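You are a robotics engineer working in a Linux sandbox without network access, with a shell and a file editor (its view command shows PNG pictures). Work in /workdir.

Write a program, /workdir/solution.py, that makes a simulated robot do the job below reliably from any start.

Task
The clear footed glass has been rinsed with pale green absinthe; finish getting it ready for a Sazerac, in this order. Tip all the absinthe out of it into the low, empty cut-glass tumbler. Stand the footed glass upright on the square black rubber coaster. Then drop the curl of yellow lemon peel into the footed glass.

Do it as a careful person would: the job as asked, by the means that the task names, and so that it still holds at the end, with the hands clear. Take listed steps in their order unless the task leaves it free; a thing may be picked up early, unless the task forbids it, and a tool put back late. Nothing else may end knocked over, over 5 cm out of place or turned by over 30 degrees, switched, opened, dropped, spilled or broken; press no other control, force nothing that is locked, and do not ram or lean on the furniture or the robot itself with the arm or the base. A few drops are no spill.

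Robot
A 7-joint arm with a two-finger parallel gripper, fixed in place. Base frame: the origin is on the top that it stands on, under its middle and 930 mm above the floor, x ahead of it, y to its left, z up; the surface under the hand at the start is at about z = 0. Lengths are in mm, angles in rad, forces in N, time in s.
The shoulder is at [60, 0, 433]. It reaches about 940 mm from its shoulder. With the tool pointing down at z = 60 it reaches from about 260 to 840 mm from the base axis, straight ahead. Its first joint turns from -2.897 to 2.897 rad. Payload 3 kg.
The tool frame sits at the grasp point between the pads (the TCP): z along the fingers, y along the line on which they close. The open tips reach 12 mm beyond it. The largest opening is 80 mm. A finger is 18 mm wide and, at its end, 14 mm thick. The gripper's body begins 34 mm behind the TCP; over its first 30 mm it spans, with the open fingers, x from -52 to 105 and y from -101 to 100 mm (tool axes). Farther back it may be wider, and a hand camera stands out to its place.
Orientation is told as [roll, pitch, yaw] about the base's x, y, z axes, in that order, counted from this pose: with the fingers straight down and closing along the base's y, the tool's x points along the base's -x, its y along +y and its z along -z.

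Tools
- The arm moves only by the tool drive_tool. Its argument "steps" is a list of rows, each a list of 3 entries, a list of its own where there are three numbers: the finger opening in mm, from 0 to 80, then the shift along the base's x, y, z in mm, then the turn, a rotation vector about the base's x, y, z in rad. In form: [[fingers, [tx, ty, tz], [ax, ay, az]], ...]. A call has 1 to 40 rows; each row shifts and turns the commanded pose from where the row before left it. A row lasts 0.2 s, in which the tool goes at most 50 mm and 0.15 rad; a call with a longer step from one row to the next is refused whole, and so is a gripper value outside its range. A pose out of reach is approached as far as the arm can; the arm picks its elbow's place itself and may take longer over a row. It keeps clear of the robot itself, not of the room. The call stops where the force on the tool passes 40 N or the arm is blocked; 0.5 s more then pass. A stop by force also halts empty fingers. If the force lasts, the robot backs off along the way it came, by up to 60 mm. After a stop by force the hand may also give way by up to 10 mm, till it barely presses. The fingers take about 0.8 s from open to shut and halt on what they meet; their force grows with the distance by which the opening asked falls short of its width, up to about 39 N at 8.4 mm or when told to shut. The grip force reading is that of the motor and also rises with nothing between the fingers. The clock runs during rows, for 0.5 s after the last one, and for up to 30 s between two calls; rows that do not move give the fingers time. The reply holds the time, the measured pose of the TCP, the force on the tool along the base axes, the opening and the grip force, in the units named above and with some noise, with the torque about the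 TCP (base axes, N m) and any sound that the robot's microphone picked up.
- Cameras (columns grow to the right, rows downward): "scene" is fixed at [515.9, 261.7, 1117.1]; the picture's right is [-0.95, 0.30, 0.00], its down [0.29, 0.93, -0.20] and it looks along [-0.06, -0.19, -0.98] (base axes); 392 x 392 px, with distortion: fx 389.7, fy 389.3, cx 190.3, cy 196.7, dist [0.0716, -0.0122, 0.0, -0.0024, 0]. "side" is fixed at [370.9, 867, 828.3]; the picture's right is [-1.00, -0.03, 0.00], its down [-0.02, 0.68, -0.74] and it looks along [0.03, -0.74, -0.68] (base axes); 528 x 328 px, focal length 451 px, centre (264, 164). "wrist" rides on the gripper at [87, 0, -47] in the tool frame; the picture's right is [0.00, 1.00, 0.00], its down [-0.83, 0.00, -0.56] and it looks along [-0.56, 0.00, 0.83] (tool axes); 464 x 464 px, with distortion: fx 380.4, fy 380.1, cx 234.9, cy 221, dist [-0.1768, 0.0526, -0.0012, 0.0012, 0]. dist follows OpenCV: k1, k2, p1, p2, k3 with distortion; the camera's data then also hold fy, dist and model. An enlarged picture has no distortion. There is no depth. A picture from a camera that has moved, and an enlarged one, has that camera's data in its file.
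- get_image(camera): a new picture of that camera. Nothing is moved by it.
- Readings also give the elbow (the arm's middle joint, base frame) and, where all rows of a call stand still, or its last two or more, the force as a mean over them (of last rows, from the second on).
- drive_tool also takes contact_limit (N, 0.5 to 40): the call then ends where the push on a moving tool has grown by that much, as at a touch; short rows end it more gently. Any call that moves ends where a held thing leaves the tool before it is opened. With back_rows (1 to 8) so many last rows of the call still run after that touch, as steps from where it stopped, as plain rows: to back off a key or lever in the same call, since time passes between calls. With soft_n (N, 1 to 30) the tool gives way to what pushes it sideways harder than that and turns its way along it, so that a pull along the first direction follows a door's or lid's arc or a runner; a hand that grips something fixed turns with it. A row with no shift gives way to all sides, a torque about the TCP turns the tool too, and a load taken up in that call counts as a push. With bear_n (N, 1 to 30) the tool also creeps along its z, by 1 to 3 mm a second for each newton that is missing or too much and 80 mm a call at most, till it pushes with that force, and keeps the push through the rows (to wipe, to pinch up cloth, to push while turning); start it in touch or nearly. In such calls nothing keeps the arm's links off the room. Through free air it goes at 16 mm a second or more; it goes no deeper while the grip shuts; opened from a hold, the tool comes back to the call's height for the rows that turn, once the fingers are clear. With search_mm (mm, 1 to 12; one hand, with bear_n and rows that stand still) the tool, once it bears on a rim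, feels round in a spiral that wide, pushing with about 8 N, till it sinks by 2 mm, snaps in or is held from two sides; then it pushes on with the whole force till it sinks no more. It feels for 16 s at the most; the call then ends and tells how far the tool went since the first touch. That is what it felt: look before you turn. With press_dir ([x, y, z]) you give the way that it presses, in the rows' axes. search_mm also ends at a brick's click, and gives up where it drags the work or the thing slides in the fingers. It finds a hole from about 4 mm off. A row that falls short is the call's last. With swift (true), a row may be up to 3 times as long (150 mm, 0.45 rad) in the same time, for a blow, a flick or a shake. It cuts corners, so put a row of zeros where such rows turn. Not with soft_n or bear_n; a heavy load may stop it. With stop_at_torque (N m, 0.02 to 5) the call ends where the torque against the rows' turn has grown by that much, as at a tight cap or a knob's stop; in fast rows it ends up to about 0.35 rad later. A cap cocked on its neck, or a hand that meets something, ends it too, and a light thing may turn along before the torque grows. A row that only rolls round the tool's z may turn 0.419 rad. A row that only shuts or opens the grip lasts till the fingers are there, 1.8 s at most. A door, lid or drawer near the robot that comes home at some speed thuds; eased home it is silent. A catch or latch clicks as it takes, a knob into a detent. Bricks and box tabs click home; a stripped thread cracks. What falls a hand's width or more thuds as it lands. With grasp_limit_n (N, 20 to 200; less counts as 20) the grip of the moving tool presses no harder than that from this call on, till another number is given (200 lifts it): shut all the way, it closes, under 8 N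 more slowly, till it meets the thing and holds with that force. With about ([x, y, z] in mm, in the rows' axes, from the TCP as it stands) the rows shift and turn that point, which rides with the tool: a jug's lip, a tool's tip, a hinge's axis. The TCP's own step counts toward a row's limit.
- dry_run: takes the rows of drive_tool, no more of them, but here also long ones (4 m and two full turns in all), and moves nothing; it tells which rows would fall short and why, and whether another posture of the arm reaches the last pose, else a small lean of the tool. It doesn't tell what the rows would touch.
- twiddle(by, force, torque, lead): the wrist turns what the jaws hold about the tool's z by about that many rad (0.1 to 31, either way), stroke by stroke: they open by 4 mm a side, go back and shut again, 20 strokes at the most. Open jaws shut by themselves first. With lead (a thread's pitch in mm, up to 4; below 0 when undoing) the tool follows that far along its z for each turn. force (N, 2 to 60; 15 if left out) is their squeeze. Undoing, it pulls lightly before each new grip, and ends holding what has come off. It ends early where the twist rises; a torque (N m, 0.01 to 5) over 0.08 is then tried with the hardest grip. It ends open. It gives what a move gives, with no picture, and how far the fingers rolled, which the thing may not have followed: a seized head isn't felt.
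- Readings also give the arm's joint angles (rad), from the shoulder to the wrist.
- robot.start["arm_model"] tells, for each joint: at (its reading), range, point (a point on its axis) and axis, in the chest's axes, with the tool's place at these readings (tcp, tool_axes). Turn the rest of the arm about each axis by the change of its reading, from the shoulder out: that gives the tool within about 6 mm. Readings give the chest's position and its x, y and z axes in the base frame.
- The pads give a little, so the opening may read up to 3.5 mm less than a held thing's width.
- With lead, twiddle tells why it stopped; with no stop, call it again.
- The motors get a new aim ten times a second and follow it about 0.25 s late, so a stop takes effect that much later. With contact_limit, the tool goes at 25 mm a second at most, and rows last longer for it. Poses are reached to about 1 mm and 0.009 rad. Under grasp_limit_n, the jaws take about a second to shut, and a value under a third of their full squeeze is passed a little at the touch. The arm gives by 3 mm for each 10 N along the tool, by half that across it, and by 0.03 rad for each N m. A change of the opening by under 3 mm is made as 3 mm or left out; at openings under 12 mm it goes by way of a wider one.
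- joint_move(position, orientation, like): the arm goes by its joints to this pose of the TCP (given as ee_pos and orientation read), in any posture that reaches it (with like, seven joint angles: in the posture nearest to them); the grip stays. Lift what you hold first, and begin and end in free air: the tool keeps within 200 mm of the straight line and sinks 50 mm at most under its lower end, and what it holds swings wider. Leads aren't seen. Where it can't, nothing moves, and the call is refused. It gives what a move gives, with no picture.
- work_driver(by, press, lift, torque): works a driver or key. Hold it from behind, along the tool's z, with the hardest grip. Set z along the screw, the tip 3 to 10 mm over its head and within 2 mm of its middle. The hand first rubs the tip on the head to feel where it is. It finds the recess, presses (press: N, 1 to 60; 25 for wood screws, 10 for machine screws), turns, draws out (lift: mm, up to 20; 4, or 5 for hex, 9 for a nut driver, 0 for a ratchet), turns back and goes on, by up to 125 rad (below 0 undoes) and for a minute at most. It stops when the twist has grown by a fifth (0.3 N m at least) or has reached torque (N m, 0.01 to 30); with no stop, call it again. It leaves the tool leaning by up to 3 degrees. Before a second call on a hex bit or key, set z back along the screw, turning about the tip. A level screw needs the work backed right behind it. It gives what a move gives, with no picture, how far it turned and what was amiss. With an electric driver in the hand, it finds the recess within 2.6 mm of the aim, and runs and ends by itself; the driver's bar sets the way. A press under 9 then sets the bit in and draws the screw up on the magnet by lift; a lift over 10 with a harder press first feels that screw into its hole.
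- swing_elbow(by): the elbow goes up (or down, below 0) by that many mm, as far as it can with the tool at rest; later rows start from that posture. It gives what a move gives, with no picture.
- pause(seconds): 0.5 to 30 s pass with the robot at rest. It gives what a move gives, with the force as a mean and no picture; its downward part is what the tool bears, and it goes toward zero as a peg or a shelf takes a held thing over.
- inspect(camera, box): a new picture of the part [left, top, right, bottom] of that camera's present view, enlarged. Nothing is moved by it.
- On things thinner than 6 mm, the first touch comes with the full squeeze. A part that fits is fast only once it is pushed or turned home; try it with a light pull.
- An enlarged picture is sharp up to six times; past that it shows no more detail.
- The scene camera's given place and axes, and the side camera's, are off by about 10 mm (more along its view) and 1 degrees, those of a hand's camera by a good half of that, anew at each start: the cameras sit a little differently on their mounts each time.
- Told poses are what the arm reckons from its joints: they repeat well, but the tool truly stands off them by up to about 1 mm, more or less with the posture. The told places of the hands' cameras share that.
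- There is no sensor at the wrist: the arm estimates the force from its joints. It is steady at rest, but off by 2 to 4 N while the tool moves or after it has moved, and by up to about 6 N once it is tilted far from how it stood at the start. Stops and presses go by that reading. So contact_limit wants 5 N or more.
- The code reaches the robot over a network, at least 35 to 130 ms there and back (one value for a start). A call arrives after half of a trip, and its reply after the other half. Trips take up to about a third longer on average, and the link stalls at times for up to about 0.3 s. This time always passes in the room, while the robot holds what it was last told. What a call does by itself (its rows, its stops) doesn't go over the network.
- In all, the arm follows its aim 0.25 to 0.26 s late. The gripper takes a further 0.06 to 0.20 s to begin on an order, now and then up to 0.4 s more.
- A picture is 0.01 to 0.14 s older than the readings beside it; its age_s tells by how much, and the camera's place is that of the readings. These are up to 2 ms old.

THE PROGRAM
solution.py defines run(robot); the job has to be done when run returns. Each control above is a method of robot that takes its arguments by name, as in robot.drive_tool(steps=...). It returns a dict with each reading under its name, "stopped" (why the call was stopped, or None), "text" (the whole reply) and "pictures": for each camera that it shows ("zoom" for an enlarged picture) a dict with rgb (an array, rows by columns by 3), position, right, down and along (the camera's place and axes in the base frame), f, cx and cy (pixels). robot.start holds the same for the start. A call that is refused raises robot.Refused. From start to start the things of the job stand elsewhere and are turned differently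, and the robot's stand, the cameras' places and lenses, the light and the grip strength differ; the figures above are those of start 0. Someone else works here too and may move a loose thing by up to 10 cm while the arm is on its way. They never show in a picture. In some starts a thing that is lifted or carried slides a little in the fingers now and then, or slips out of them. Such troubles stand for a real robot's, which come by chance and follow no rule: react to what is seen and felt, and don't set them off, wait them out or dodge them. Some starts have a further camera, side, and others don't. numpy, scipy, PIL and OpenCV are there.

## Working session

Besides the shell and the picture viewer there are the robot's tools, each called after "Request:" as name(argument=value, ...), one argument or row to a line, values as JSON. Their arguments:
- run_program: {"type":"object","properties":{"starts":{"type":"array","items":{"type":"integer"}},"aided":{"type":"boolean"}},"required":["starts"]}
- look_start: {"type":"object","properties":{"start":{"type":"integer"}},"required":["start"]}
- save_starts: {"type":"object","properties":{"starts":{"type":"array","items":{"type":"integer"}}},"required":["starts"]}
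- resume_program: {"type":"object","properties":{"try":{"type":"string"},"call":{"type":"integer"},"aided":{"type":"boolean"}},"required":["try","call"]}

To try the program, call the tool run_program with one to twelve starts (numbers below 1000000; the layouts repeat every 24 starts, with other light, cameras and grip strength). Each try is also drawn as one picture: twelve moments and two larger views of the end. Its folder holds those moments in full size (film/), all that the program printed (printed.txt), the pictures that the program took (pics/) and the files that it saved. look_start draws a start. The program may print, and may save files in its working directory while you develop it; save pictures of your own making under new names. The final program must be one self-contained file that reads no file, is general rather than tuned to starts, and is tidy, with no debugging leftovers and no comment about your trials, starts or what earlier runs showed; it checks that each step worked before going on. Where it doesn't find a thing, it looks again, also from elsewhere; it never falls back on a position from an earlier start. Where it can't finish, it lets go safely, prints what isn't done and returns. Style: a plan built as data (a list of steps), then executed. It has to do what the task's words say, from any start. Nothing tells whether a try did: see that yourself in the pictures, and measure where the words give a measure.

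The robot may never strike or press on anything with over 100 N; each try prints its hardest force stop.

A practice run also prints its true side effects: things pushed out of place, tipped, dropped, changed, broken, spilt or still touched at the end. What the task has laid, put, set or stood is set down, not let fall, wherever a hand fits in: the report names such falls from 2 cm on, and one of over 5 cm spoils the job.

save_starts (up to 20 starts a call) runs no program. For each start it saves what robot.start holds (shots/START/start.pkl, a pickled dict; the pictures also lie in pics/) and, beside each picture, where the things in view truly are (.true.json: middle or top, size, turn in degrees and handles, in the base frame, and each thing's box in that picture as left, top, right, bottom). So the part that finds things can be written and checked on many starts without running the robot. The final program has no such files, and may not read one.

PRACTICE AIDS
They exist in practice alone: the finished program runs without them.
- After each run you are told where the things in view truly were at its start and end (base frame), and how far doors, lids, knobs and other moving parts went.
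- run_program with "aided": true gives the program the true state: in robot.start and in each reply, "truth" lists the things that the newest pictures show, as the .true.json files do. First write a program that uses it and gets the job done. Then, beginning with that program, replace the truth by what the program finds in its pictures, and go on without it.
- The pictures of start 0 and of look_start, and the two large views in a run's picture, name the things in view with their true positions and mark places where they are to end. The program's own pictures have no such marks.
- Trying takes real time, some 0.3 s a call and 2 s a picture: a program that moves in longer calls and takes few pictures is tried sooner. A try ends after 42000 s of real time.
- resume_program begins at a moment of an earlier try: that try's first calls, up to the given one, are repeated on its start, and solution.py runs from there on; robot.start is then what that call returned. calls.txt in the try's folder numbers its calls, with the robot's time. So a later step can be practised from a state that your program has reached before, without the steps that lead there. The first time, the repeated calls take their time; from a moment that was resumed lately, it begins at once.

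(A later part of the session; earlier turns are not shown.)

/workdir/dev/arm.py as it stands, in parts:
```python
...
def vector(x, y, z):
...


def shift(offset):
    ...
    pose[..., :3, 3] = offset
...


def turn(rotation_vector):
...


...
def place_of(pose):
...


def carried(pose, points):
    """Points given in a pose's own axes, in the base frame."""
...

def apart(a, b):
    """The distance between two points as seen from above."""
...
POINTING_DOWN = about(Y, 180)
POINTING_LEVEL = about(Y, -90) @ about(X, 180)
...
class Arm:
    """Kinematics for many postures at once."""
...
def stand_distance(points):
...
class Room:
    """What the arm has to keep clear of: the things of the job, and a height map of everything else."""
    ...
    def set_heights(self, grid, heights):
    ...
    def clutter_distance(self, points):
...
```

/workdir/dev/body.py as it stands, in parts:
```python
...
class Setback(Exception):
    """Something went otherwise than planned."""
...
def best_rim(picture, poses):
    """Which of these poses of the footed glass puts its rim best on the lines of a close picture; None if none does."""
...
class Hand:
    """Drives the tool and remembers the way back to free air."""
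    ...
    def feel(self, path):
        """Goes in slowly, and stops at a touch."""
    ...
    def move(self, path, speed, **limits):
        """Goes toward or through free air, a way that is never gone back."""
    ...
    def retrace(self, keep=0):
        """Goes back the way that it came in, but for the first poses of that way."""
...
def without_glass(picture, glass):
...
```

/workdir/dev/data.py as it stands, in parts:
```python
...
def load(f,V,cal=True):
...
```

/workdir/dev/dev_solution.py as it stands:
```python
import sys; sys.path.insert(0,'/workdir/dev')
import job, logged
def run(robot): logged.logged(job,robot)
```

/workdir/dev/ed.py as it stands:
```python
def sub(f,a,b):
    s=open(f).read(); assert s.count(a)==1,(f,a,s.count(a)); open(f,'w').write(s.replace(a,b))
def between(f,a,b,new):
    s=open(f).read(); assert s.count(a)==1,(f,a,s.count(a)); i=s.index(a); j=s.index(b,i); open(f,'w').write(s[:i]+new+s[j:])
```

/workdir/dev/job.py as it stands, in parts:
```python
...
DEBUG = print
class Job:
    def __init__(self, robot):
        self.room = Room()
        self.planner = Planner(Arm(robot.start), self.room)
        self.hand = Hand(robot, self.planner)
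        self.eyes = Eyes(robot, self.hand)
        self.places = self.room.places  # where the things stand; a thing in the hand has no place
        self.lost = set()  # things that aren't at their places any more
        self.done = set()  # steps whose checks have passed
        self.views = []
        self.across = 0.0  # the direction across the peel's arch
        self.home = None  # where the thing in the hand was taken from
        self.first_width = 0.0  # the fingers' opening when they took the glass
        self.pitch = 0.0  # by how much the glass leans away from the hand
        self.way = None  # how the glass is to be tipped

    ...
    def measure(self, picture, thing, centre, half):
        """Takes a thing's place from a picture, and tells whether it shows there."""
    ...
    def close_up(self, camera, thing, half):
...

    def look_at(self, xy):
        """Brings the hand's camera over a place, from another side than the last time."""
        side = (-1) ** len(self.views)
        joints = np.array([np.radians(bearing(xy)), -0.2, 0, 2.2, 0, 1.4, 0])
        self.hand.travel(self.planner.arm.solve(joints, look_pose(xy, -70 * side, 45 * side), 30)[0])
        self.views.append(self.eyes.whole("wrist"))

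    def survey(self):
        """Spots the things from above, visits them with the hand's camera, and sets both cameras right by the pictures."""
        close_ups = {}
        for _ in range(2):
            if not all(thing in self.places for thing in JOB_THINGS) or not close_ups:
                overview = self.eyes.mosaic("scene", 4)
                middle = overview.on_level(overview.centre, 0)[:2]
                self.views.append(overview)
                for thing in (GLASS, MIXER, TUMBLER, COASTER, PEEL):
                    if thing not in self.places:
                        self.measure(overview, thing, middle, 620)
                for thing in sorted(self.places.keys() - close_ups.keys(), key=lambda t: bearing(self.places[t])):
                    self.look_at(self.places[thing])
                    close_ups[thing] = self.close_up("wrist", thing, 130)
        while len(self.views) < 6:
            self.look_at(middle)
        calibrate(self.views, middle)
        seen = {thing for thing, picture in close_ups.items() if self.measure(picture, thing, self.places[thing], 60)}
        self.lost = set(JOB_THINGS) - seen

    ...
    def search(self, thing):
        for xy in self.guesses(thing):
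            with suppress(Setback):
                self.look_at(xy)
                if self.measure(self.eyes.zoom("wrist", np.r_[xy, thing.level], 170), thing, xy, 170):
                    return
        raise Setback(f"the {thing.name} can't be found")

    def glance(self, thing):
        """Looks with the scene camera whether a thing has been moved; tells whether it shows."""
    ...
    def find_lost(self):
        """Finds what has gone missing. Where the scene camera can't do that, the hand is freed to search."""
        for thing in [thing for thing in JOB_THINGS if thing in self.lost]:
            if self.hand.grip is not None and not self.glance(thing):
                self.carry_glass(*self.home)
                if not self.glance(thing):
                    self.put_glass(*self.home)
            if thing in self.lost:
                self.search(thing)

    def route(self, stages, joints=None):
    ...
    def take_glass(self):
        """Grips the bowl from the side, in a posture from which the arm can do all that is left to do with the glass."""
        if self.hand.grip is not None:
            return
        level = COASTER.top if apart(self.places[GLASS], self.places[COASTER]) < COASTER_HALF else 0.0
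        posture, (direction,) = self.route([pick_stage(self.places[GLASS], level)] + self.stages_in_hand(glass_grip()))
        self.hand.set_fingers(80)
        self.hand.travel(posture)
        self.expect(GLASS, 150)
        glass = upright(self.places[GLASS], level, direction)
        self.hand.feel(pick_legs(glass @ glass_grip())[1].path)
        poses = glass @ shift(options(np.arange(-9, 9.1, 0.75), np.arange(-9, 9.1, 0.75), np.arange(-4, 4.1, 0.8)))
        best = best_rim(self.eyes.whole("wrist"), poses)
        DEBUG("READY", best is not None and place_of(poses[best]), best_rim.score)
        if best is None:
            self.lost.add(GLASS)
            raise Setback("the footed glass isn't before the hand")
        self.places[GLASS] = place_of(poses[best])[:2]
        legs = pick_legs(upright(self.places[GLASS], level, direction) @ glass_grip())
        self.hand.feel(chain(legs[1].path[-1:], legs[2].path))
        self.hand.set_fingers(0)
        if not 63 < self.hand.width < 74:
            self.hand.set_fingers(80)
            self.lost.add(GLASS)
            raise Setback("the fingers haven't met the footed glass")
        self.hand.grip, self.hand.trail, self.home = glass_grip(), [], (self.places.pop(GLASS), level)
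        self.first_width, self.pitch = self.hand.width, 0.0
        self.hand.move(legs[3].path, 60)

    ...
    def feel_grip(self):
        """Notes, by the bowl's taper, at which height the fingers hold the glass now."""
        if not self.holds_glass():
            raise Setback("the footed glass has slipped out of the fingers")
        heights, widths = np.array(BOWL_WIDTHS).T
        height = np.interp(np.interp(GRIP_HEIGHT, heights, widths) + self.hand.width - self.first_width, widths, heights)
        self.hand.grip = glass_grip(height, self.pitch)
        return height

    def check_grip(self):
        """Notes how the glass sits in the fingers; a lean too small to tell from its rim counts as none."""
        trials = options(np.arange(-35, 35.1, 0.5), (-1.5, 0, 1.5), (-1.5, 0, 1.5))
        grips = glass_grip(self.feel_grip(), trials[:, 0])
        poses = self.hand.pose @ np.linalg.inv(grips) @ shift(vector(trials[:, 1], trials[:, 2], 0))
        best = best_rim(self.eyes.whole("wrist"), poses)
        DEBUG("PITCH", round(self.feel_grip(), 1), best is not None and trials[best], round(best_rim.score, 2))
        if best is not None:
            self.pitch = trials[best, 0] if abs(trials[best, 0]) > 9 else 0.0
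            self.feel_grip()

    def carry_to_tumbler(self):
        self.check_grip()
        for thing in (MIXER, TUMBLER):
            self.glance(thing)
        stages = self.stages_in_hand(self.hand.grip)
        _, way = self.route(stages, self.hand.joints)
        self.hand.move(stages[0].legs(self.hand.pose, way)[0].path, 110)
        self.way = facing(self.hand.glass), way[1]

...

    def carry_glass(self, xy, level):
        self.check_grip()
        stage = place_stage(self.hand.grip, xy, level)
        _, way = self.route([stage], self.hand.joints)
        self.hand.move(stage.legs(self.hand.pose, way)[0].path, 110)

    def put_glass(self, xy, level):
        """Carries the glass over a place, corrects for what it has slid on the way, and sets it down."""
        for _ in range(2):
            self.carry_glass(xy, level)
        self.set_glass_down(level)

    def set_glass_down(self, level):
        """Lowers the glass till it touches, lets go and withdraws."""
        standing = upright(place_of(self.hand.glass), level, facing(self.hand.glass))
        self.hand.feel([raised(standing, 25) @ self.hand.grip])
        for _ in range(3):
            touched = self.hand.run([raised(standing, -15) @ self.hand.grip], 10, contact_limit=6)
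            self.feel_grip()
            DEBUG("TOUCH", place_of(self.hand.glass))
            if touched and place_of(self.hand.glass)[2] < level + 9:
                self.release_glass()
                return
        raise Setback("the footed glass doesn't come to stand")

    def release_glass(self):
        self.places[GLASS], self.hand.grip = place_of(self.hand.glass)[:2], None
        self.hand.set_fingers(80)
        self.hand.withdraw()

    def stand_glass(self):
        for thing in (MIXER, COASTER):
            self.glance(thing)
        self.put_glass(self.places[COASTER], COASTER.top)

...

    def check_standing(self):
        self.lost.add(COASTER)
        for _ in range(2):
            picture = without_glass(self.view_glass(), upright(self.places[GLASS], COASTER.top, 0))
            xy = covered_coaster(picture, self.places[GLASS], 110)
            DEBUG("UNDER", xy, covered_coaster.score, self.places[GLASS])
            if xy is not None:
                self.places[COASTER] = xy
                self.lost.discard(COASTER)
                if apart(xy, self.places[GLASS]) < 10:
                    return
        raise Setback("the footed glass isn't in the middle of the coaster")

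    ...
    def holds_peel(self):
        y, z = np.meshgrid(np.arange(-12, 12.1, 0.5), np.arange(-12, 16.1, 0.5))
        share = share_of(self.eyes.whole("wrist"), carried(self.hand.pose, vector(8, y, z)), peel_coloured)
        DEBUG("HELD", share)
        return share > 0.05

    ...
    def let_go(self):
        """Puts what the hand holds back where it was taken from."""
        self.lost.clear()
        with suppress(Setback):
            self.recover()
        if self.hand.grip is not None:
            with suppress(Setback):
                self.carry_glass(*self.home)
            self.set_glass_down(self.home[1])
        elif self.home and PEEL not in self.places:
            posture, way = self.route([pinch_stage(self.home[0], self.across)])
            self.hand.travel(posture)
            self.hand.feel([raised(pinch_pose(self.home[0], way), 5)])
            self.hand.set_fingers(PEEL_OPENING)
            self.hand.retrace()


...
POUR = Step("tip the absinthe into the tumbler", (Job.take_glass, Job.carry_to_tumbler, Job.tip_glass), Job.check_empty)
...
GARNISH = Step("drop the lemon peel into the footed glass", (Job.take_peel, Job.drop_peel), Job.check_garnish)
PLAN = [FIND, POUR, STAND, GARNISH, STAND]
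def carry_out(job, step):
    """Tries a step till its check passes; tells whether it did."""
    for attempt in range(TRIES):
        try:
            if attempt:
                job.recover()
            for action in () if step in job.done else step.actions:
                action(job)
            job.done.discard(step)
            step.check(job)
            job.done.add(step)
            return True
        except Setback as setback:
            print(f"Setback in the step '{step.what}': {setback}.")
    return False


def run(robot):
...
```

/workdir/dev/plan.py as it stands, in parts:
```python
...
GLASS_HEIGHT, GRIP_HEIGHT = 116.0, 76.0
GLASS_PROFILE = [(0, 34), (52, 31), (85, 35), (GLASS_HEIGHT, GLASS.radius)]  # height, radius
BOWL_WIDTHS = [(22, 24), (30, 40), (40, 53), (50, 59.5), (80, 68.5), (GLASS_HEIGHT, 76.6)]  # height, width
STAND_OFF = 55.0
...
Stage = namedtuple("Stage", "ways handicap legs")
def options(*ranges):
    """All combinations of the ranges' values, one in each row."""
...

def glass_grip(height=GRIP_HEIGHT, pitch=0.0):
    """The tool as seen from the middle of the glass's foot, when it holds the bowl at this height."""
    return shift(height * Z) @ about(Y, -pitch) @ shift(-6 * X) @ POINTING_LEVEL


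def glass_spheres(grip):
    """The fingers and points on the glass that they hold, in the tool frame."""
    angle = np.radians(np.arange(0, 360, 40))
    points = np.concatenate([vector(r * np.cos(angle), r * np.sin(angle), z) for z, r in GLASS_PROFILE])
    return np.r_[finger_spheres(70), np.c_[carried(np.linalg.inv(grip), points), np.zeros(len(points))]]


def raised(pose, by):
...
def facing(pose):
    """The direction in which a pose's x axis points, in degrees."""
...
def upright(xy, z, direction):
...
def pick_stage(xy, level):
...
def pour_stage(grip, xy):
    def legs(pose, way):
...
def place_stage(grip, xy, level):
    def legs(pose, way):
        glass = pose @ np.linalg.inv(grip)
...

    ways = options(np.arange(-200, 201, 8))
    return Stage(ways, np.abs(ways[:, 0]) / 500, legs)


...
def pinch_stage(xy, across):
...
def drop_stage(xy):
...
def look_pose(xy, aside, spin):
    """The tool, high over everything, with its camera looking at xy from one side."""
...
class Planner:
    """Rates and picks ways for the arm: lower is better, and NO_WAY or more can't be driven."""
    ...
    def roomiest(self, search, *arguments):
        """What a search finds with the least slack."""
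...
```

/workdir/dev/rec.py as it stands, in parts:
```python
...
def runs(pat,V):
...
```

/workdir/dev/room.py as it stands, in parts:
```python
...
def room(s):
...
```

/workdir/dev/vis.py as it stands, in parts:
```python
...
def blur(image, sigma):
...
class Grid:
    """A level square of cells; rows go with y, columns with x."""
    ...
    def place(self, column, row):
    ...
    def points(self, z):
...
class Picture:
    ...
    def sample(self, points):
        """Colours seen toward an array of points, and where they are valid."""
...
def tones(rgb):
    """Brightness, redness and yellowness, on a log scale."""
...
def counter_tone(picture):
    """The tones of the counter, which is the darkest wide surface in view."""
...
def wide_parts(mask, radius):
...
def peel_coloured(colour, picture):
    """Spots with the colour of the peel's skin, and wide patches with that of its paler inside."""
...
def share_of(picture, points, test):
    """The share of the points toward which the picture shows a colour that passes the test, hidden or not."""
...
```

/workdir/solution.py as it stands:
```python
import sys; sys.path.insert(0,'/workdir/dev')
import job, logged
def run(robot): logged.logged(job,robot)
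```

View /workdir/pics/m.png

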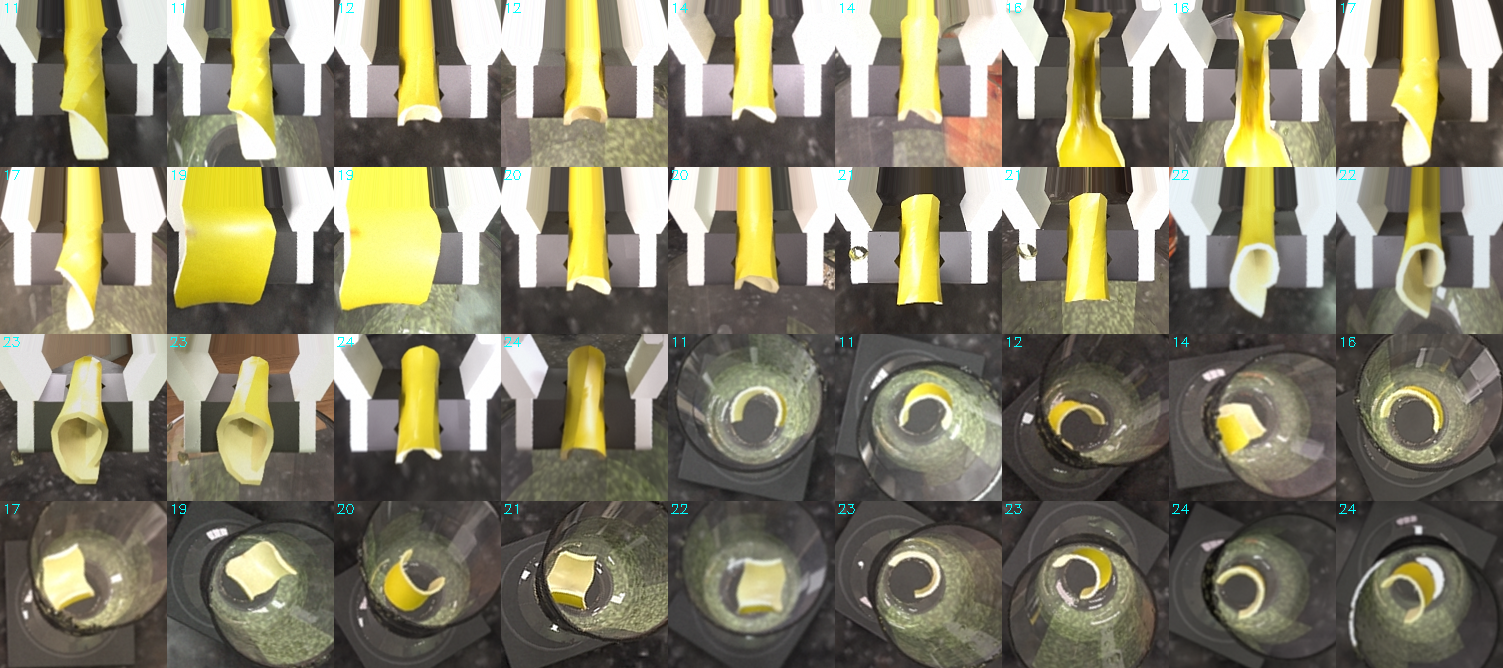

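```bash
cd /workdir; cat > dev/t4.py <<'E'
import sys; sys.path.insert(0,'/workdir/dev')
import body as V; from body import *; from rec import runs
items=[]
for s,D in runs('01[34]_*',V):
    for c in D['calls']:
        if c['pic'] is None or c['cam']!='wrist': continue
        tool=shift(c['ee_pos'])@turn(Rot.from_euler('xyz',c['orientation']).as_rotvec())@POINTING_DOWN
        w=c['who']
        if 'holds_peel' in w:
            y,z=np.meshgrid(np.arange(-12,12.1,0.5),np.arange(-12,16.1,0.5)); p=carried(tool,vector(8,y,z))
            items.append(('held',s,c['pic'].sample(p)[0],c['pic']))
            if 'take_peel' in w and 'P' in c['T']: print(s,'peel in tool',carried(np.linalg.inv(tool),[c['T']['P']['centre']])[0])
        if ('check_garnish' in w or 'check_standing' in w) and c['name']=='inspect' and 'G' in c['T']:
            p=Grid(c['T']['G']['centre'],22,0.5).points(62)
            items.append(('garn' if c['T']['P']['centre'][2]>35 else 'EMPTY',s,c['pic'].sample(p)[0],c['pic']))
import pickle; pickle.dump([(k,s,col,counter_tone(p)) for k,s,col,p in items],open('/tmp/peel.pkl','wb'))
E
python3 dev/t4.py
cat > dev/t5.py <<'E'
import sys; sys.path.insert(0,'/workdir/dev')
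from vis import *; import pickle, itertools
I=pickle.load(open('/tmp/peel.pkl','rb')); res=[]
for L,Yl,R,r in itertools.product((.6,.8,1.0),(.08,.12,.16,.2),(-.05,-.035,-.02),(1,2,3,4)):
    sc={'held':[],'garn':[],'EMPTY':[]}
    for k,s,col,ct in I:
        light,red,yellow=np.moveaxis(tones(blur(col,1))-ct,-1,0)
        m=(light>L)&(yellow>Yl)&((red>R-0.15*np.maximum(yellow-.4,0))|(col[...,0]>245))&(red<0.4*yellow)
        sc[k].append(wide_parts(m,r).mean())
    res.append((min(sc['garn'])-max(sc['EMPTY']),L,Yl,R,r,min(sc['held']),sorted(np.round(sc['garn'],3))[:5],sorted(np.round(sc['EMPTY'],3))[-3:]))
for x in sorted(res,reverse=True)[:12]: print(*[np.round(v,3) for v in x])
E
python3 dev/t5.py
```

```text
2 peel in tool [ 5.3 -0.8 -0.1]
8 peel in tool [ 4.9  1.5 -1.5]
9 peel in tool [4.4 0.2 1.8]
10 peel in tool [ 4.4 -0.  -1.9]
11 peel in tool [ 4.7 -0.8  1. ]
12 peel in tool [-0.7  0.1  2.2]
13 peel in tool [ 4.  -0.1  0.2]
14 peel in tool [0.4 0.  0.5]
15 peel in tool [-1.2 -0.2  0.7]
16 peel in tool [-5.8  1.   7. ]
17 peel in tool [ 3.2 -0.1  1.6]
19 peel in tool [ 8.5 -7.7 -4.6]
20 peel in tool [-0.3  0.1  1. ]
21 peel in tool [1.9 0.  4. ]
22 peel in tool [ 1.1 -0.7  0.8]
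23 peel in tool [ 4.8 -0.1 -0.3]
24 peel in tool [0.3 0.  3.2]
0.07 0.6 0.16 -0.05 1 0.303 [0.142 0.143 0.152 0.153 0.16 ] [0.048 0.052 0.073]
0.064 0.6 0.16 -0.05 2 0.278 [0.129 0.136 0.137 0.138 0.144] [0.042 0.043 0.065]
0.063 0.6 0.12 -0.05 1 0.32 [0.209 0.224 0.227 0.234 0.244] [0.118 0.144 0.145]
0.051 0.6 0.12 -0.05 2 0.305 [0.182 0.195 0.207 0.218 0.219] [0.103 0.114 0.131]
0.044 0.6 0.08 -0.05 1 0.33 [0.304 0.308 0.318 0.323 0.33 ] [0.234 0.254 0.259]
0.037 0.6 0.12 -0.05 3 0.192 [0.158 0.172 0.181 0.198 0.206] [0.093 0.095 0.122]
0.034 0.6 0.16 -0.05 3 0.153 [0.093 0.1   0.115 0.131 0.132] [0.035 0.037 0.058]
0.031 0.6 0.16 -0.035 1 0.265 [0.063 0.069 0.125 0.134 0.134] [0.021 0.024 0.032]
0.03 0.6 0.16 -0.035 2 0.221 [0.053 0.057 0.112 0.119 0.13 ] [0.02  0.021 0.022]
0.03 0.6 0.08 -0.05 2 0.316 [0.263 0.272 0.28  0.284 0.289] [0.21  0.218 0.233]
0.028 0.6 0.2 -0.05 1 0.274 [0.078 0.08  0.108 0.11  0.112] [0.013 0.035 0.049]
0.026 0.6 0.16 -0.02 1 0.193 [0.042 0.046 0.084 0.1   0.106] [0.012 0.015 0.016]
```

```bash
cd /workdir; cat > dev/t5.py <<'E'
import sys; sys.path.insert(0,'/workdir/dev')
from vis import *; import pickle, itertools
I=pickle.load(open('/tmp/peel.pkl','rb')); res=[]
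for q,L,Yl,R,r in itertools.product((30,50),(.3,.45,.6),(.08,.12,.16,.2),(-.08,-.05,-.035),(1,2,3)):
    sc={'held':[],'garn':[],'EMPTY':[]}
    for k,s,col,ct in I:
        light,red,yellow=np.moveaxis(tones(blur(col,1))-ct,-1,0)
        m=(light>np.percentile(light,q)+L)&(yellow>Yl)&(red>R)&(red<0.4*yellow)
        sc[k].append((wide_parts(m,r)|wide_parts((yellow > 0.5) & (red > -0.15) & (red < 0.3 * yellow) & (light > 0.5),1)).mean())
    res.append(((min(sc['garn'])+.005)/(.005+max(sc['EMPTY'])),q,L,Yl,R,r,min(sc['held']),sorted(np.round(sc['garn'],3))[:5],sorted(np.round(sc['EMPTY'],3))[-3:]))
for x in sorted(res,reverse=True)[:12]: print(*[np.round(v,3) for v in x])
E
python3 dev/t5.py; python3 dev/show.py 014_start19 88 110 300
```

```text
1.527 30 0.3 0.2 -0.08 1 0.223 [0.098 0.107 0.108 0.112 0.116] [0.048 0.06  0.062]
1.517 30 0.3 0.2 -0.08 2 0.215 [0.082 0.092 0.095 0.096 0.101] [0.037 0.047 0.052]
1.263 30 0.3 0.2 -0.08 3 0.168 [0.06  0.07  0.077 0.078 0.079] [0.026 0.043 0.046]
1.0 50 0.6 0.2 -0.035 3 0.017 [0. 0. 0. 0. 0.] [0. 0. 0.]
1.0 50 0.6 0.2 -0.035 2 0.017 [0. 0. 0. 0. 0.] [0. 0. 0.]
1.0 50 0.6 0.2 -0.035 1 0.017 [0. 0. 0. 0. 0.] [0. 0. 0.]
1.0 50 0.6 0.2 -0.05 3 0.017 [0. 0. 0. 0. 0.] [0. 0. 0.]
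1.0 50 0.6 0.2 -0.05 2 0.017 [0. 0. 0. 0. 0.] [0. 0. 0.]
1.0 50 0.6 0.2 -0.08 3 0.017 [0. 0. 0. 0. 0.] [0. 0. 0.]
1.0 50 0.6 0.2 -0.08 2 0.017 [0. 0. 0. 0. 0.] [0. 0. 0.]
1.0 50 0.6 0.16 -0.035 3 0.017 [0. 0. 0. 0. 0.] [0. 0. 0.]
1.0 50 0.6 0.16 -0.035 2 0.017 [0. 0. 0. 0. 0.] [0. 0. 0.]
```

View /workdir/pics/m.png

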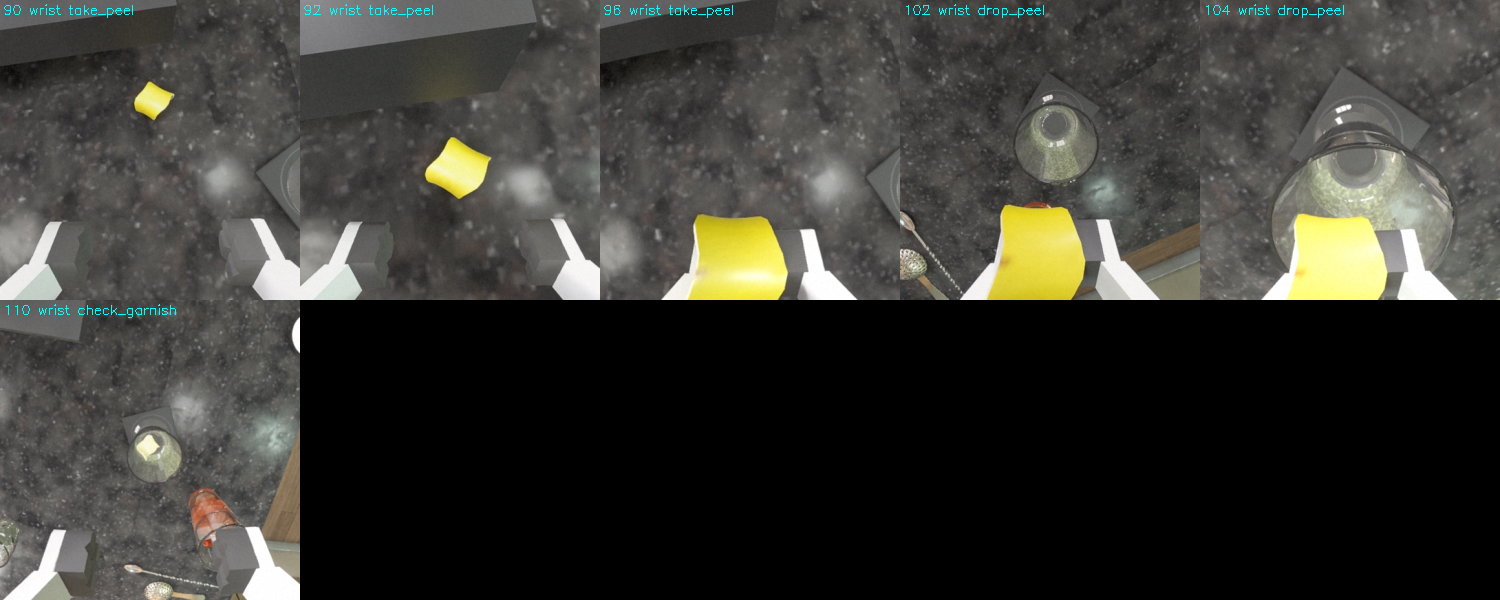

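```bash
cd /workdir; cat > dev/t5.py <<'E'
import sys; sys.path.insert(0,'/workdir/dev')
import body as V; from body import *; from rec import runs
np.set_printoptions(precision=2)
def ct2(picture):
    small = tones(cv2.resize(picture.rgb, (60, 60), interpolation=cv2.INTER_AREA).astype(np.float32)).reshape(-1,3)
    small = small[np.argsort(np.abs(small[:,1:]).sum(1)>0.3,kind='stable')[:max(200,(np.abs(small[:,1:]).sum(1)<=0.3).sum())]]
    return np.median(small[small[..., 0] <= np.percentile(small[..., 0], 35)], 0)
for s,D in runs('01[34]_*',V):
    o={}
    for c in D['calls']:
        if c['pic'] is None: continue
        w=c['who']
        k='scene' if c['cam']=='scene' and c['name']=='get_image' else 'look' if 'look_at' in w else 'held' if 'holds_peel' in w else 'empty' if 'check_empty' in w else None
        if k: o.setdefault(k,[]).append(np.r_[counter_tone(c['pic']),ct2(c['pic'])])
    print(s,'scene',o['scene'][0][:3],'look',np.median(o['look'],0)[:3],np.ptp(o['look'],axis=0)[1:3],'held',o.get('held',[0])[0],'empty',o['empty'][0][[1,2,4,5]])
E
python3 dev/t5.py
```

```text
2 scene [3.88 0.06 0.02] look [3.98 0.07 0.05] [0.01 0.03] held [4.06 0.08 0.04 4.04 0.08 0.04] empty [0.08 0.04 0.08 0.04]
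8 scene [3.65 0.05 0.02] look [3.98 0.06 0.07] [0.01 0.02] held [4.07 0.06 0.07 4.05 0.06 0.07] empty [0.06 0.07 0.06 0.07]
9 scene [3.55 0.06 0.03] look [3.98 0.08 0.04] [0.01 0.01] held [3.89 0.08 0.05 3.88 0.08 0.05] empty [0.08 0.04 0.08 0.04]
10 scene [3.92 0.07 0.04] look [4.13 0.07 0.03] [0.02 0.02] held [3.88 0.06 0.04 3.88 0.06 0.04] empty [0.07 0.04 0.07 0.04]
11 scene [3.86 0.07 0.  ] look [4.1  0.02 0.  ] [0.   0.03] held [3.71 0.02 0.02 3.71 0.02 0.02] empty [0.03 0.   0.03 0.  ]
12 scene [4.08 0.08 0.09] look [4.1  0.09 0.03] [0.01 0.03] held [3.94 0.09 0.06 3.94 0.09 0.06] empty [0.09 0.06 0.09 0.06]
13 scene [3.74 0.   0.  ] look [4.14 0.06 0.03] [0.01 0.01] held [4.24 0.07 0.04 4.23 0.07 0.04] empty [0.07 0.03 0.07 0.03]
14 scene [3.86 0.06 0.02] look [4.26 0.08 0.01] [0.01 0.03] held [4.1  0.09 0.02 4.1  0.09 0.02] empty [0.09 0.   0.09 0.  ]
15 scene [3.6  0.05 0.03] look [4.   0.02 0.04] [0.01 0.02] held [3.94 0.02 0.04 3.93 0.02 0.04] empty [0.03 0.03 0.03 0.02]
16 scene [3.65 0.03 0.  ] look [4.1  0.06 0.04] [0.01 0.03] held [3.95 0.07 0.04 3.94 0.07 0.04] empty [0.07 0.03 0.07 0.03]
17 scene [3.77 0.08 0.07] look [4.27 0.1  0.07] [0.01 0.03] held [4.   0.11 0.09 3.99 0.1  0.09] empty [0.11 0.09 0.11 0.09]
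18 scene [3.94 0.05 0.05] look [4.29 0.04 0.06] [0.01 0.02] held 0 empty [0.04 0.05 0.04 0.05]
19 scene [4.11 0.05 0.05] look [4.11 0.02 0.03] [0.01 0.02] held [3.89 0.02 0.02 3.87 0.02 0.02] empty [0.03 0.02 0.03 0.02]
20 scene [3.72 0.03 0.02] look [4.04 0.07 0.03] [0.02 0.02] held [3.96 0.07 0.04 3.96 0.07 0.04] empty [0.06 0.03 0.06 0.03]
21 scene [3.58 0.08 0.05] look [4.03 0.07 0.04] [0.01 0.02] held [3.93 0.07 0.06 3.92 0.07 0.06] empty [0.08 0.04 0.08 0.04]
22 scene [3.68 0.09 0.03] look [3.92 0.04 0.  ] [0.   0.02] held [3.89 0.04 0.   3.88 0.04 0.  ] empty [0.03 0.02 0.03 0.02]
23 scene [3.82 0.08 0.05] look [4.2  0.06 0.02] [0.01 0.02] held [4.13 0.06 0.03 4.13 0.06 0.03] empty [0.06 0.03 0.06 0.03]
24 scene [4.08 0.1  0.03] look [4.1  0.05 0.02] [0.01 0.03] held [3.9  0.05 0.02 3.89 0.05 0.02] empty [0.06 0.01 0.06 0.01]
```

```bash
cd /workdir; cp -r dev /tmp/dev_bak2; cat > /tmp/e.py <<'E'
import sys; sys.path.insert(0,'/workdir/dev')
from ed import *
P,J,B='dev/plan.py','dev/job.py','dev/body.py'
sub(P,'(50, 59.5), (80, 68.5), (GLASS_HEIGHT, 76.6)]','(50, 59.5), (76, 67.3), (GLASS_HEIGHT, 75.8)]')
between(P,'def glass_grip(','def glass_spheres','''def glass_grip(height=GRIP_HEIGHT):
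    """The tool as seen from the middle of the glass's foot, when it holds the bowl at this height."""
    return shift([-5.5, 0, height]) @ POINTING_LEVEL


''')
sub(P,'''    ways = options(np.arange(-200, 201, 8))
    return Stage(ways, np.abs(ways[:, 0]) / 500, legs)''','''    ways = options(np.arange(-200, 201, 8))
    return Stage(ways, np.abs(ways[:, 0]) / 150, legs)''')
sub(J,"        self.pitch = 0.0  # by how much the glass leans away from the hand\n","        self.regrips = 0\n")
sub(J,"        self.first_width, self.pitch = self.hand.width, 0.0\n","        self.first_width = self.hand.width\n")
sub(J,"glass_grip(height, self.pitch)","glass_grip(height)")
between(J,'    def check_grip(self):','    def carry_to_tumbler','''    def check_grip(self):
        """A glass that has slid far would swing in the fingers when tipped, so it is put back to be taken anew."""
        DEBUG("HEIGHT", self.feel_grip())
        if abs(self.feel_grip() - GRIP_HEIGHT) > 11 and self.regrips < 2:
            self.regrips += 1
            self.hand.retrace()
            self.put_back_glass()
            raise Setback("the footed glass has slid in the fingers")

''')
between(J,'    def carry_glass(self','    def release_glass','''    def carry_glass(self, xy, level):
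        self.feel_grip()
        stage = place_stage(self.hand.grip, xy, level)
        _, way = self.route([stage], self.hand.joints)
        self.hand.move(stage.legs(self.hand.pose, way)[0].path, 110)

    def set_glass_down(self, level):
        """Lowers the glass till it touches where it should, or twice at one height; then lets go."""
        self.feel_grip()
        standing = upright(place_of(self.hand.glass), level, facing(self.hand.glass))
        self.hand.feel([raised(standing, 25) @ self.hand.grip])
        for _ in range(5):
            before = place_of(self.hand.glass)[2]
            touched = self.hand.run([raised(standing, -15) @ self.hand.grip], 10, contact_limit=6)
            self.feel_grip()
            height = place_of(self.hand.glass)[2]
            DEBUG("TOUCH", place_of(self.hand.glass))
            if touched and (height < level + 6 or height < level + 19 and before - height < 1):
                self.release_glass()
                return
        raise Setback("the footed glass doesn't come to stand")

''')
between(J,'    def stand_glass(self):','    def check_standing','''    def put_back_glass(self):
        xy, level = self.home
        self.carry_glass(xy, level)
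        self.set_glass_down(level)

    def stand_glass(self):
        for thing in (MIXER, COASTER):
            self.glance(thing)
        xy = self.places[COASTER]
        self.carry_glass(xy, COASTER.top)
        if self.glance(COASTER) and apart(xy, self.places[COASTER]) > 10:
            raise Setback("the coaster has been moved")
        self.set_glass_down(COASTER.top)

    def view_glass(self, aside):
        """A close picture of the standing glass from above; it also refines the glass's place."""
        self.look_at(self.places[GLASS], aside)
        picture = self.close_up("wrist", GLASS, 150)
        if not self.measure(picture, GLASS, self.places[GLASS], 40):
            self.lost.add(GLASS)
            raise Setback("the footed glass doesn't stand where it was left")
        return picture

''')
sub(J,"without_glass(self.view_glass(), ","without_glass(self.view_glass(70), ")
sub(J,'''        for _ in range(2):
            picture = self.view_glass()
''','''        for aside in (130, 130, 50):
            picture = self.view_glass(aside)
''')
sub(J,"def look_at(self, xy):","def look_at(self, xy, aside=70):")
sub(J,"look_pose(xy, -70 * side, 45 * side)","look_pose(xy, -aside * side, 45 * side)")
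sub(J,"                    self.put_glass(*self.home)\n","                    self.set_glass_down(self.home[1])\n")
sub(J,"np.meshgrid(np.arange(-12, 12.1, 0.5), np.arange(-12, 16.1, 0.5))","np.meshgrid(np.arange(-10, 10.1, 0.5), np.arange(-22, 14.1, 0.5))")
E
python3 /tmp/e.py
cat > dev/sc.sh <<'E'
for d in /workdir/runs/$1; do echo ${d##*start} $(grep -h -E "^(POOL|UNDER|HELD|GARNISH|TOUCH|READY|HEIGHT)" $d/log.txt | python3 -c "
import sys,re
for l in sys.stdin:
    w=l.split()[0]; n=[float(x) for x in re.findall(r'-?\d+\.?\d*',l)]
    print({'POOL':lambda:'pool%.2f'%n[0],'UNDER':lambda:'under%.2f'%(n[2] if len(n)>3 else n[0]),'HELD':lambda:'held%.2f'%n[0],'GARNISH':lambda:'garn%.2f'%n[0],'TOUCH':lambda:'touch%.1f'%n[2],'READY':lambda:'ready%.2f'%n[-1],'HEIGHT':lambda:'h%.0f'%n[0]}[w](),end=' ')
") $(grep ROUTE $d/log.txt | sed -E 's/ROUTE ([0-9]+).*float64\(([0-9]+).*/\1:\2/'); done
E
cat > dev/t4.py <<'E'
import sys; sys.path.insert(0,'/workdir/dev')
import body as V; from body import *; from rec import runs
for s,D in runs('01[34]_*',V):
    out=[]
    for c in D['calls']:
        if c['pic'] is None or c['cam']!='wrist': continue
        tool=shift(c['ee_pos'])@turn(Rot.from_euler('xyz',c['orientation']).as_rotvec())@POINTING_DOWN
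        w=c['who']
        if 'holds_peel' in w:
            y,z=np.meshgrid(np.arange(-10, 10.1, 0.5), np.arange(-22, 14.1, 0.5)); p=carried(tool,vector(8,y,z))
            out.append('held %.2f'%(share_of(c['pic'],p,peel_coloured)))
            if 'drop_peel' in w:
                G=np.array(c['T']['G']['centre']); off=options(np.arange(-9, 9.1, 0.75), np.arange(-9, 9.1, 0.75), np.arange(-4, 4.1, 0.8))
                for dx in (0,25,60):
                    b=best_rim(c['pic'],upright(G+[dx,0,0],4,0)@shift(off)); out.append('rim %.2f %s'%(best_rim.score,None if b is None else off[b]))
    print(s,*out)
E
python3 dev/t4.py
```

```text
2 held 0.21 held 0.28 rim 0.44 None rim 0.15 None rim 0.14 None
8 held 0.26 held 0.35 rim 0.56 [ 1.5 -0.8 -1.6] rim 0.17 None rim 0.24 None
9 held 0.39 held 0.32 rim 0.53 [-1.5 -0.8  4. ] rim 0.21 None rim 0.29 None
10 held 0.40 held 0.39 rim 0.62 [1.5 0.  0.8] rim 0.15 None rim 0.08 None
11 held 0.51 held 0.49 rim 0.61 [ 1.5  0.  -0. ] rim 0.12 None rim 0.22 None
12 held 0.33 held 0.28 rim 0.42 None rim 0.06 None rim 0.18 None
13 held 0.47 held 0.27 rim 0.61 [-1.5  0.8 -1.6] rim 0.15 None rim 0.18 None
14 held 0.46 held 0.45 rim 0.49 [ 0.   0.8 -0. ] rim 0.16 None rim 0.33 None
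15 held 0.42 held 0.45 rim 0.38 None rim 0.07 None rim 0.27 None
16 held 0.31 held 0.37 rim 0.58 [ 0.8 -1.5 -1.6] rim 0.14 None rim 0.24 None
17 held 0.33 held 0.33 rim 0.55 [ 0.  0. -0.] rim 0.13 None rim 0.09 None
18
19 held 0.61 held 0.58 rim 0.53 [ 0.8 -0.8  0.8] rim 0.29 None rim 0.07 None
20 held 0.35 held 0.34 rim 0.36 None rim 0.04 None rim 0.12 None
21 held 0.48 held 0.47 rim 0.43 None rim 0.04 None rim 0.07 None
22 held 0.17 held 0.28 rim 0.62 [ 0.8  0.  -0.8] rim 0.14 None rim 0.17 None
23 held 0.08 held 0.18 rim 0.54 [ 0.8  0.  -0. ] rim 0.13 None rim 0.09 None
24 held 0.49 held 0.39 rim 0.49 [-0.8  0.8 -1.6] rim 0.14 None rim 0.16 None
```

```bash
cd /workdir; cat > dev/t4.py <<'E'
import sys; sys.path.insert(0,'/workdir/dev')
import body as V; from body import *; from rec import runs
ims=[]
for s,D in runs('01[34]_*',V):
    out=[]
    for c in D['calls']:
        if c['pic'] is None or c['cam']!='wrist': continue
        tool=shift(c['ee_pos'])@turn(Rot.from_euler('xyz',c['orientation']).as_rotvec())@POINTING_DOWN
        w=c['who']
        if 'holds_peel' in w:
            y,z=np.meshgrid(np.arange(-10, 10, 0.2), np.arange(-22, 14, 0.2)); p=carried(tool,vector(8,y,z))
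            out.append('held %.2f'%(share_of(c['pic'],p,peel_coloured)))
            if s in (23,22,2):
                col=c['pic'].sample(p)[0]; im=col.clip(0,255).astype(np.uint8); m=im.copy(); m[peel_coloured(col,c['pic'])]=(255,0,0); ims+=[im,m]
                t=tones(col)-counter_tone(c['pic']); print(np.round(t[10::30,50],2).tolist())
    print(s,*out)
cv2.imwrite('/workdir/pics/m.png',np.hstack(ims)[...,::-1])
E
python3 dev/t4.py
```

```text
[[1.4299999475479126, -0.07999999821186066, 0.20000000298023224], [1.4800000190734863, -0.07999999821186066, 0.09000000357627869], [1.4800000190734863, -0.07999999821186066, 0.10000000149011612], [1.0700000524520874, -0.019999999552965164, 0.3400000035762787], [0.47999998927116394, 0.03999999910593033, 0.5400000214576721], [1.0099999904632568, 0.009999999776482582, 0.4399999976158142]]
[[0.7300000190734863, 0.07000000029802322, 1.6200000047683716], [0.7400000095367432, 0.07000000029802322, 1.6200000047683716], [0.9399999976158142, 0.03999999910593033, 1.4299999475479126], [1.190000057220459, -0.009999999776482582, 0.36000001430511475], [0.09000000357627869, 0.05000000074505806, 0.5099999904632568], [1.2999999523162842, -0.029999999329447746, 0.3799999952316284]]
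2 held 0.31 held 0.36
8 held 0.33 held 0.45
9 held 0.40 held 0.36
10 held 0.38 held 0.38
11 held 0.49 held 0.50
12 held 0.33 held 0.34
13 held 0.42 held 0.47
14 held 0.47 held 0.46
15 held 0.47 held 0.51
16 held 0.32 held 0.39
17 held 0.34 held 0.34
18
19 held 0.62 held 0.56
20 held 0.38 held 0.37
21 held 0.50 held 0.48
[[1.2400000095367432, 0.009999999776482582, 0.9900000095367432], [1.2200000286102295, 0.0, 0.9900000095367432], [1.1699999570846558, 0.019999999552965164, 1.100000023841858], [1.4299999475479126, -0.019999999552965164, 0.3799999952316284], [1.3799999952316284, -0.009999999776482582, 0.3400000035762787], [1.5099999904632568, -0.03999999910593033, 0.23000000417232513]]
[[0.8700000047683716, 0.07999999821186066, 1.2400000095367432], [0.8700000047683716, 0.07999999821186066, 1.2599999904632568], [1.2100000381469727, -0.009999999776482582, 0.9900000095367432], [1.3899999856948853, -0.019999999552965164, 0.3799999952316284], [0.8500000238418579, 0.07999999821186066, 0.5799999833106995], [0.9100000262260437, 0.05999999865889549, 0.5199999809265137]]
22 held 0.23 held 0.31
[[0.6800000071525574, 0.10999999940395355, 0.1599999964237213], [1.3300000429153442, -0.05999999865889549, -0.019999999552965164], [1.2699999809265137, -0.05999999865889549, 0.15000000596046448], [1.2899999618530273, -0.05000000074505806, 0.10999999940395355], [0.33000001311302185, 0.05999999865889549, 0.6000000238418579], [1.1299999952316284, -0.009999999776482582, 0.3799999952316284]]
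[[0.41999998688697815, 0.23000000417232513, 0.28999999165534973], [1.2899999618530273, -0.07000000029802322, 0.05000000074505806], [1.0, -0.03999999910593033, 0.8500000238418579], [0.9900000095367432, -0.019999999552965164, 0.8799999952316284], [0.5299999713897705, 0.0, 0.6399999856948853], [1.1799999475479126, -0.029999999329447746, 0.33000001311302185]]
23 held 0.17 held 0.22
24 held 0.50 held 0.41
```

View /workdir/pics/m.png

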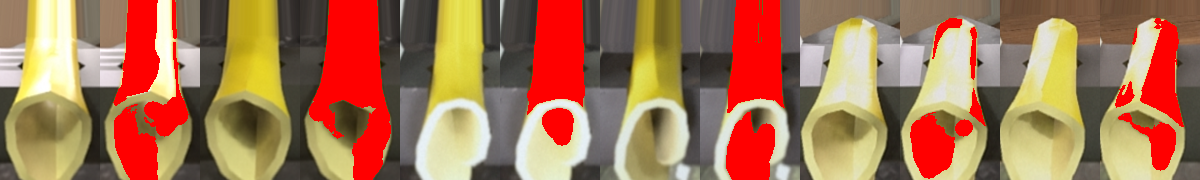

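```bash
cd /workdir; cat > /tmp/e.py <<'E'
import sys; sys.path.insert(0,'/workdir/dev')
from ed import *
P,J,B='dev/plan.py','dev/job.py','dev/body.py'
sub(J,"np.meshgrid(np.arange(-10, 10.1, 0.5), np.arange(-22, 14.1, 0.5))","np.meshgrid(np.arange(-10, 10, 0.2), np.arange(-22, 14, 0.2))")
E
python3 /tmp/e.py
cat > dev/t6.py <<'E'
import sys; sys.path.insert(0,'/workdir/dev')
from body import *; import pickle, scipy, time
print(np.__version__, scipy.__version__, cv2.__version__)
st=pickle.load(open('/workdir/shots/0/start.pkl','rb')); arm=Arm(st); room=Room(); pl=Planner(arm,room); j=np.array(st['joint angles'])
room.set_heights(Grid([400,0],750,6),np.zeros((251,251)))
for xy in ([1500.,0],[60.,0],[1000.,0],[-150.,160]):
    xy=np.array(xy); t=time.time()
    print(xy,[len(pl.roomiest(pl.routes,*a)) for a in (([pick_stage(xy,0),pour_stage(glass_grip(),np.array([500.,0]))],),([pinch_stage(xy,0)],),([drop_stage(xy)],),([place_stage(glass_grip(),xy,0)],j),([pick_stage(np.array([500.,0]),0),pour_stage(glass_grip(),xy),place_stage(glass_grip(),xy,0)],))],time.time()-t)
E
python3 dev/t6.py
```

```text
2.3.5 1.16.1 4.12.0
[1500.    0.] [0, 0, 0, 0, 0] 2.952282428741455
[60.  0.] [0, 0, 0, 0, 0] 4.227099418640137
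[1000.    0.] [0, 0, 0, 0, 0] 3.171609878540039
[-150.  160.] [0, 0, 0, 0, 0] 4.438764810562134
```

```bash
cd /workdir; cat > /tmp/e.py <<'E'
import sys; sys.path.insert(0,'/workdir/dev')
from ed import *
P,J,B='dev/plan.py','dev/job.py','dev/body.py'
sub(J,"        except Setback as setback:","        except (Setback, job.robot.Refused) as setback:")
sub(J,"        self.room = Room()\n","        self.robot, self.room = robot, Room()\n")
sub(J,'''        with suppress(Setback):
            job.let_go()''','''        with suppress(Setback, robot.Refused):
            job.let_go()''')
E
python3 /tmp/e.py
cat > dev/faults.py <<'E'
"""Development only: wrong beliefs and a let-go peel, to exercise the recovery code."""
import numpy as np
def inject(m,kinds):
    J=m.Job; fired=set()
    def once(k):
        if k in kinds and k not in fired: fired.add(k); return True
    def fake(job,thing,dist):
        true=job.places[thing].copy(); rng=np.random.default_rng(int(abs(true[0])*10))
        for _ in range(200):
            a=rng.uniform(0,6.3); xy=true+dist*np.array([np.cos(a),np.sin(a)])
            if all(m.apart(xy,o)>110 for t,o in job.places.items() if t is not thing) and job.room.clutter_distance(np.r_[xy,30][None])[0]>70 and m.stand_distance(np.r_[xy,80])>60 and 300<np.hypot(*xy)<760:
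                job.places[thing]=xy; print('FAULT',thing.name,true,'believed',xy); return
        print('FAULT none',thing.name)
    take,glance,travel=J.take_glass,J.glance,m.Hand.travel
    def take_glass(job):
        if once('glass'): fake(job,m.GLASS,kinds['glass'])
        return take(job)
    def glance2(job,thing):
        r=glance(job,thing)
        if once(thing.name): fake(job,thing,kinds[thing.name])
        return r
    def travel2(hand,*a,**k):
        if hand.opening==m.PEEL_GRIP and once('slip'):
            print('FAULT slip'); hand.robot.drive_tool(steps=[[50,[0,0,0],[0,0,0]]]); hand.reading=hand.robot.drive_tool(steps=[[12,[0,0,0],[0,0,0]]])
        return travel(hand,*a,**k)
    J.glance=glance2; m.Hand.travel=travel2
    m.POUR=m.POUR._replace(actions=(take_glass,)+m.POUR.actions[1:]); m.PLAN[1]=m.POUR
E
cp dev/dev_solution.py solution.py
```

```text
(no output)
```

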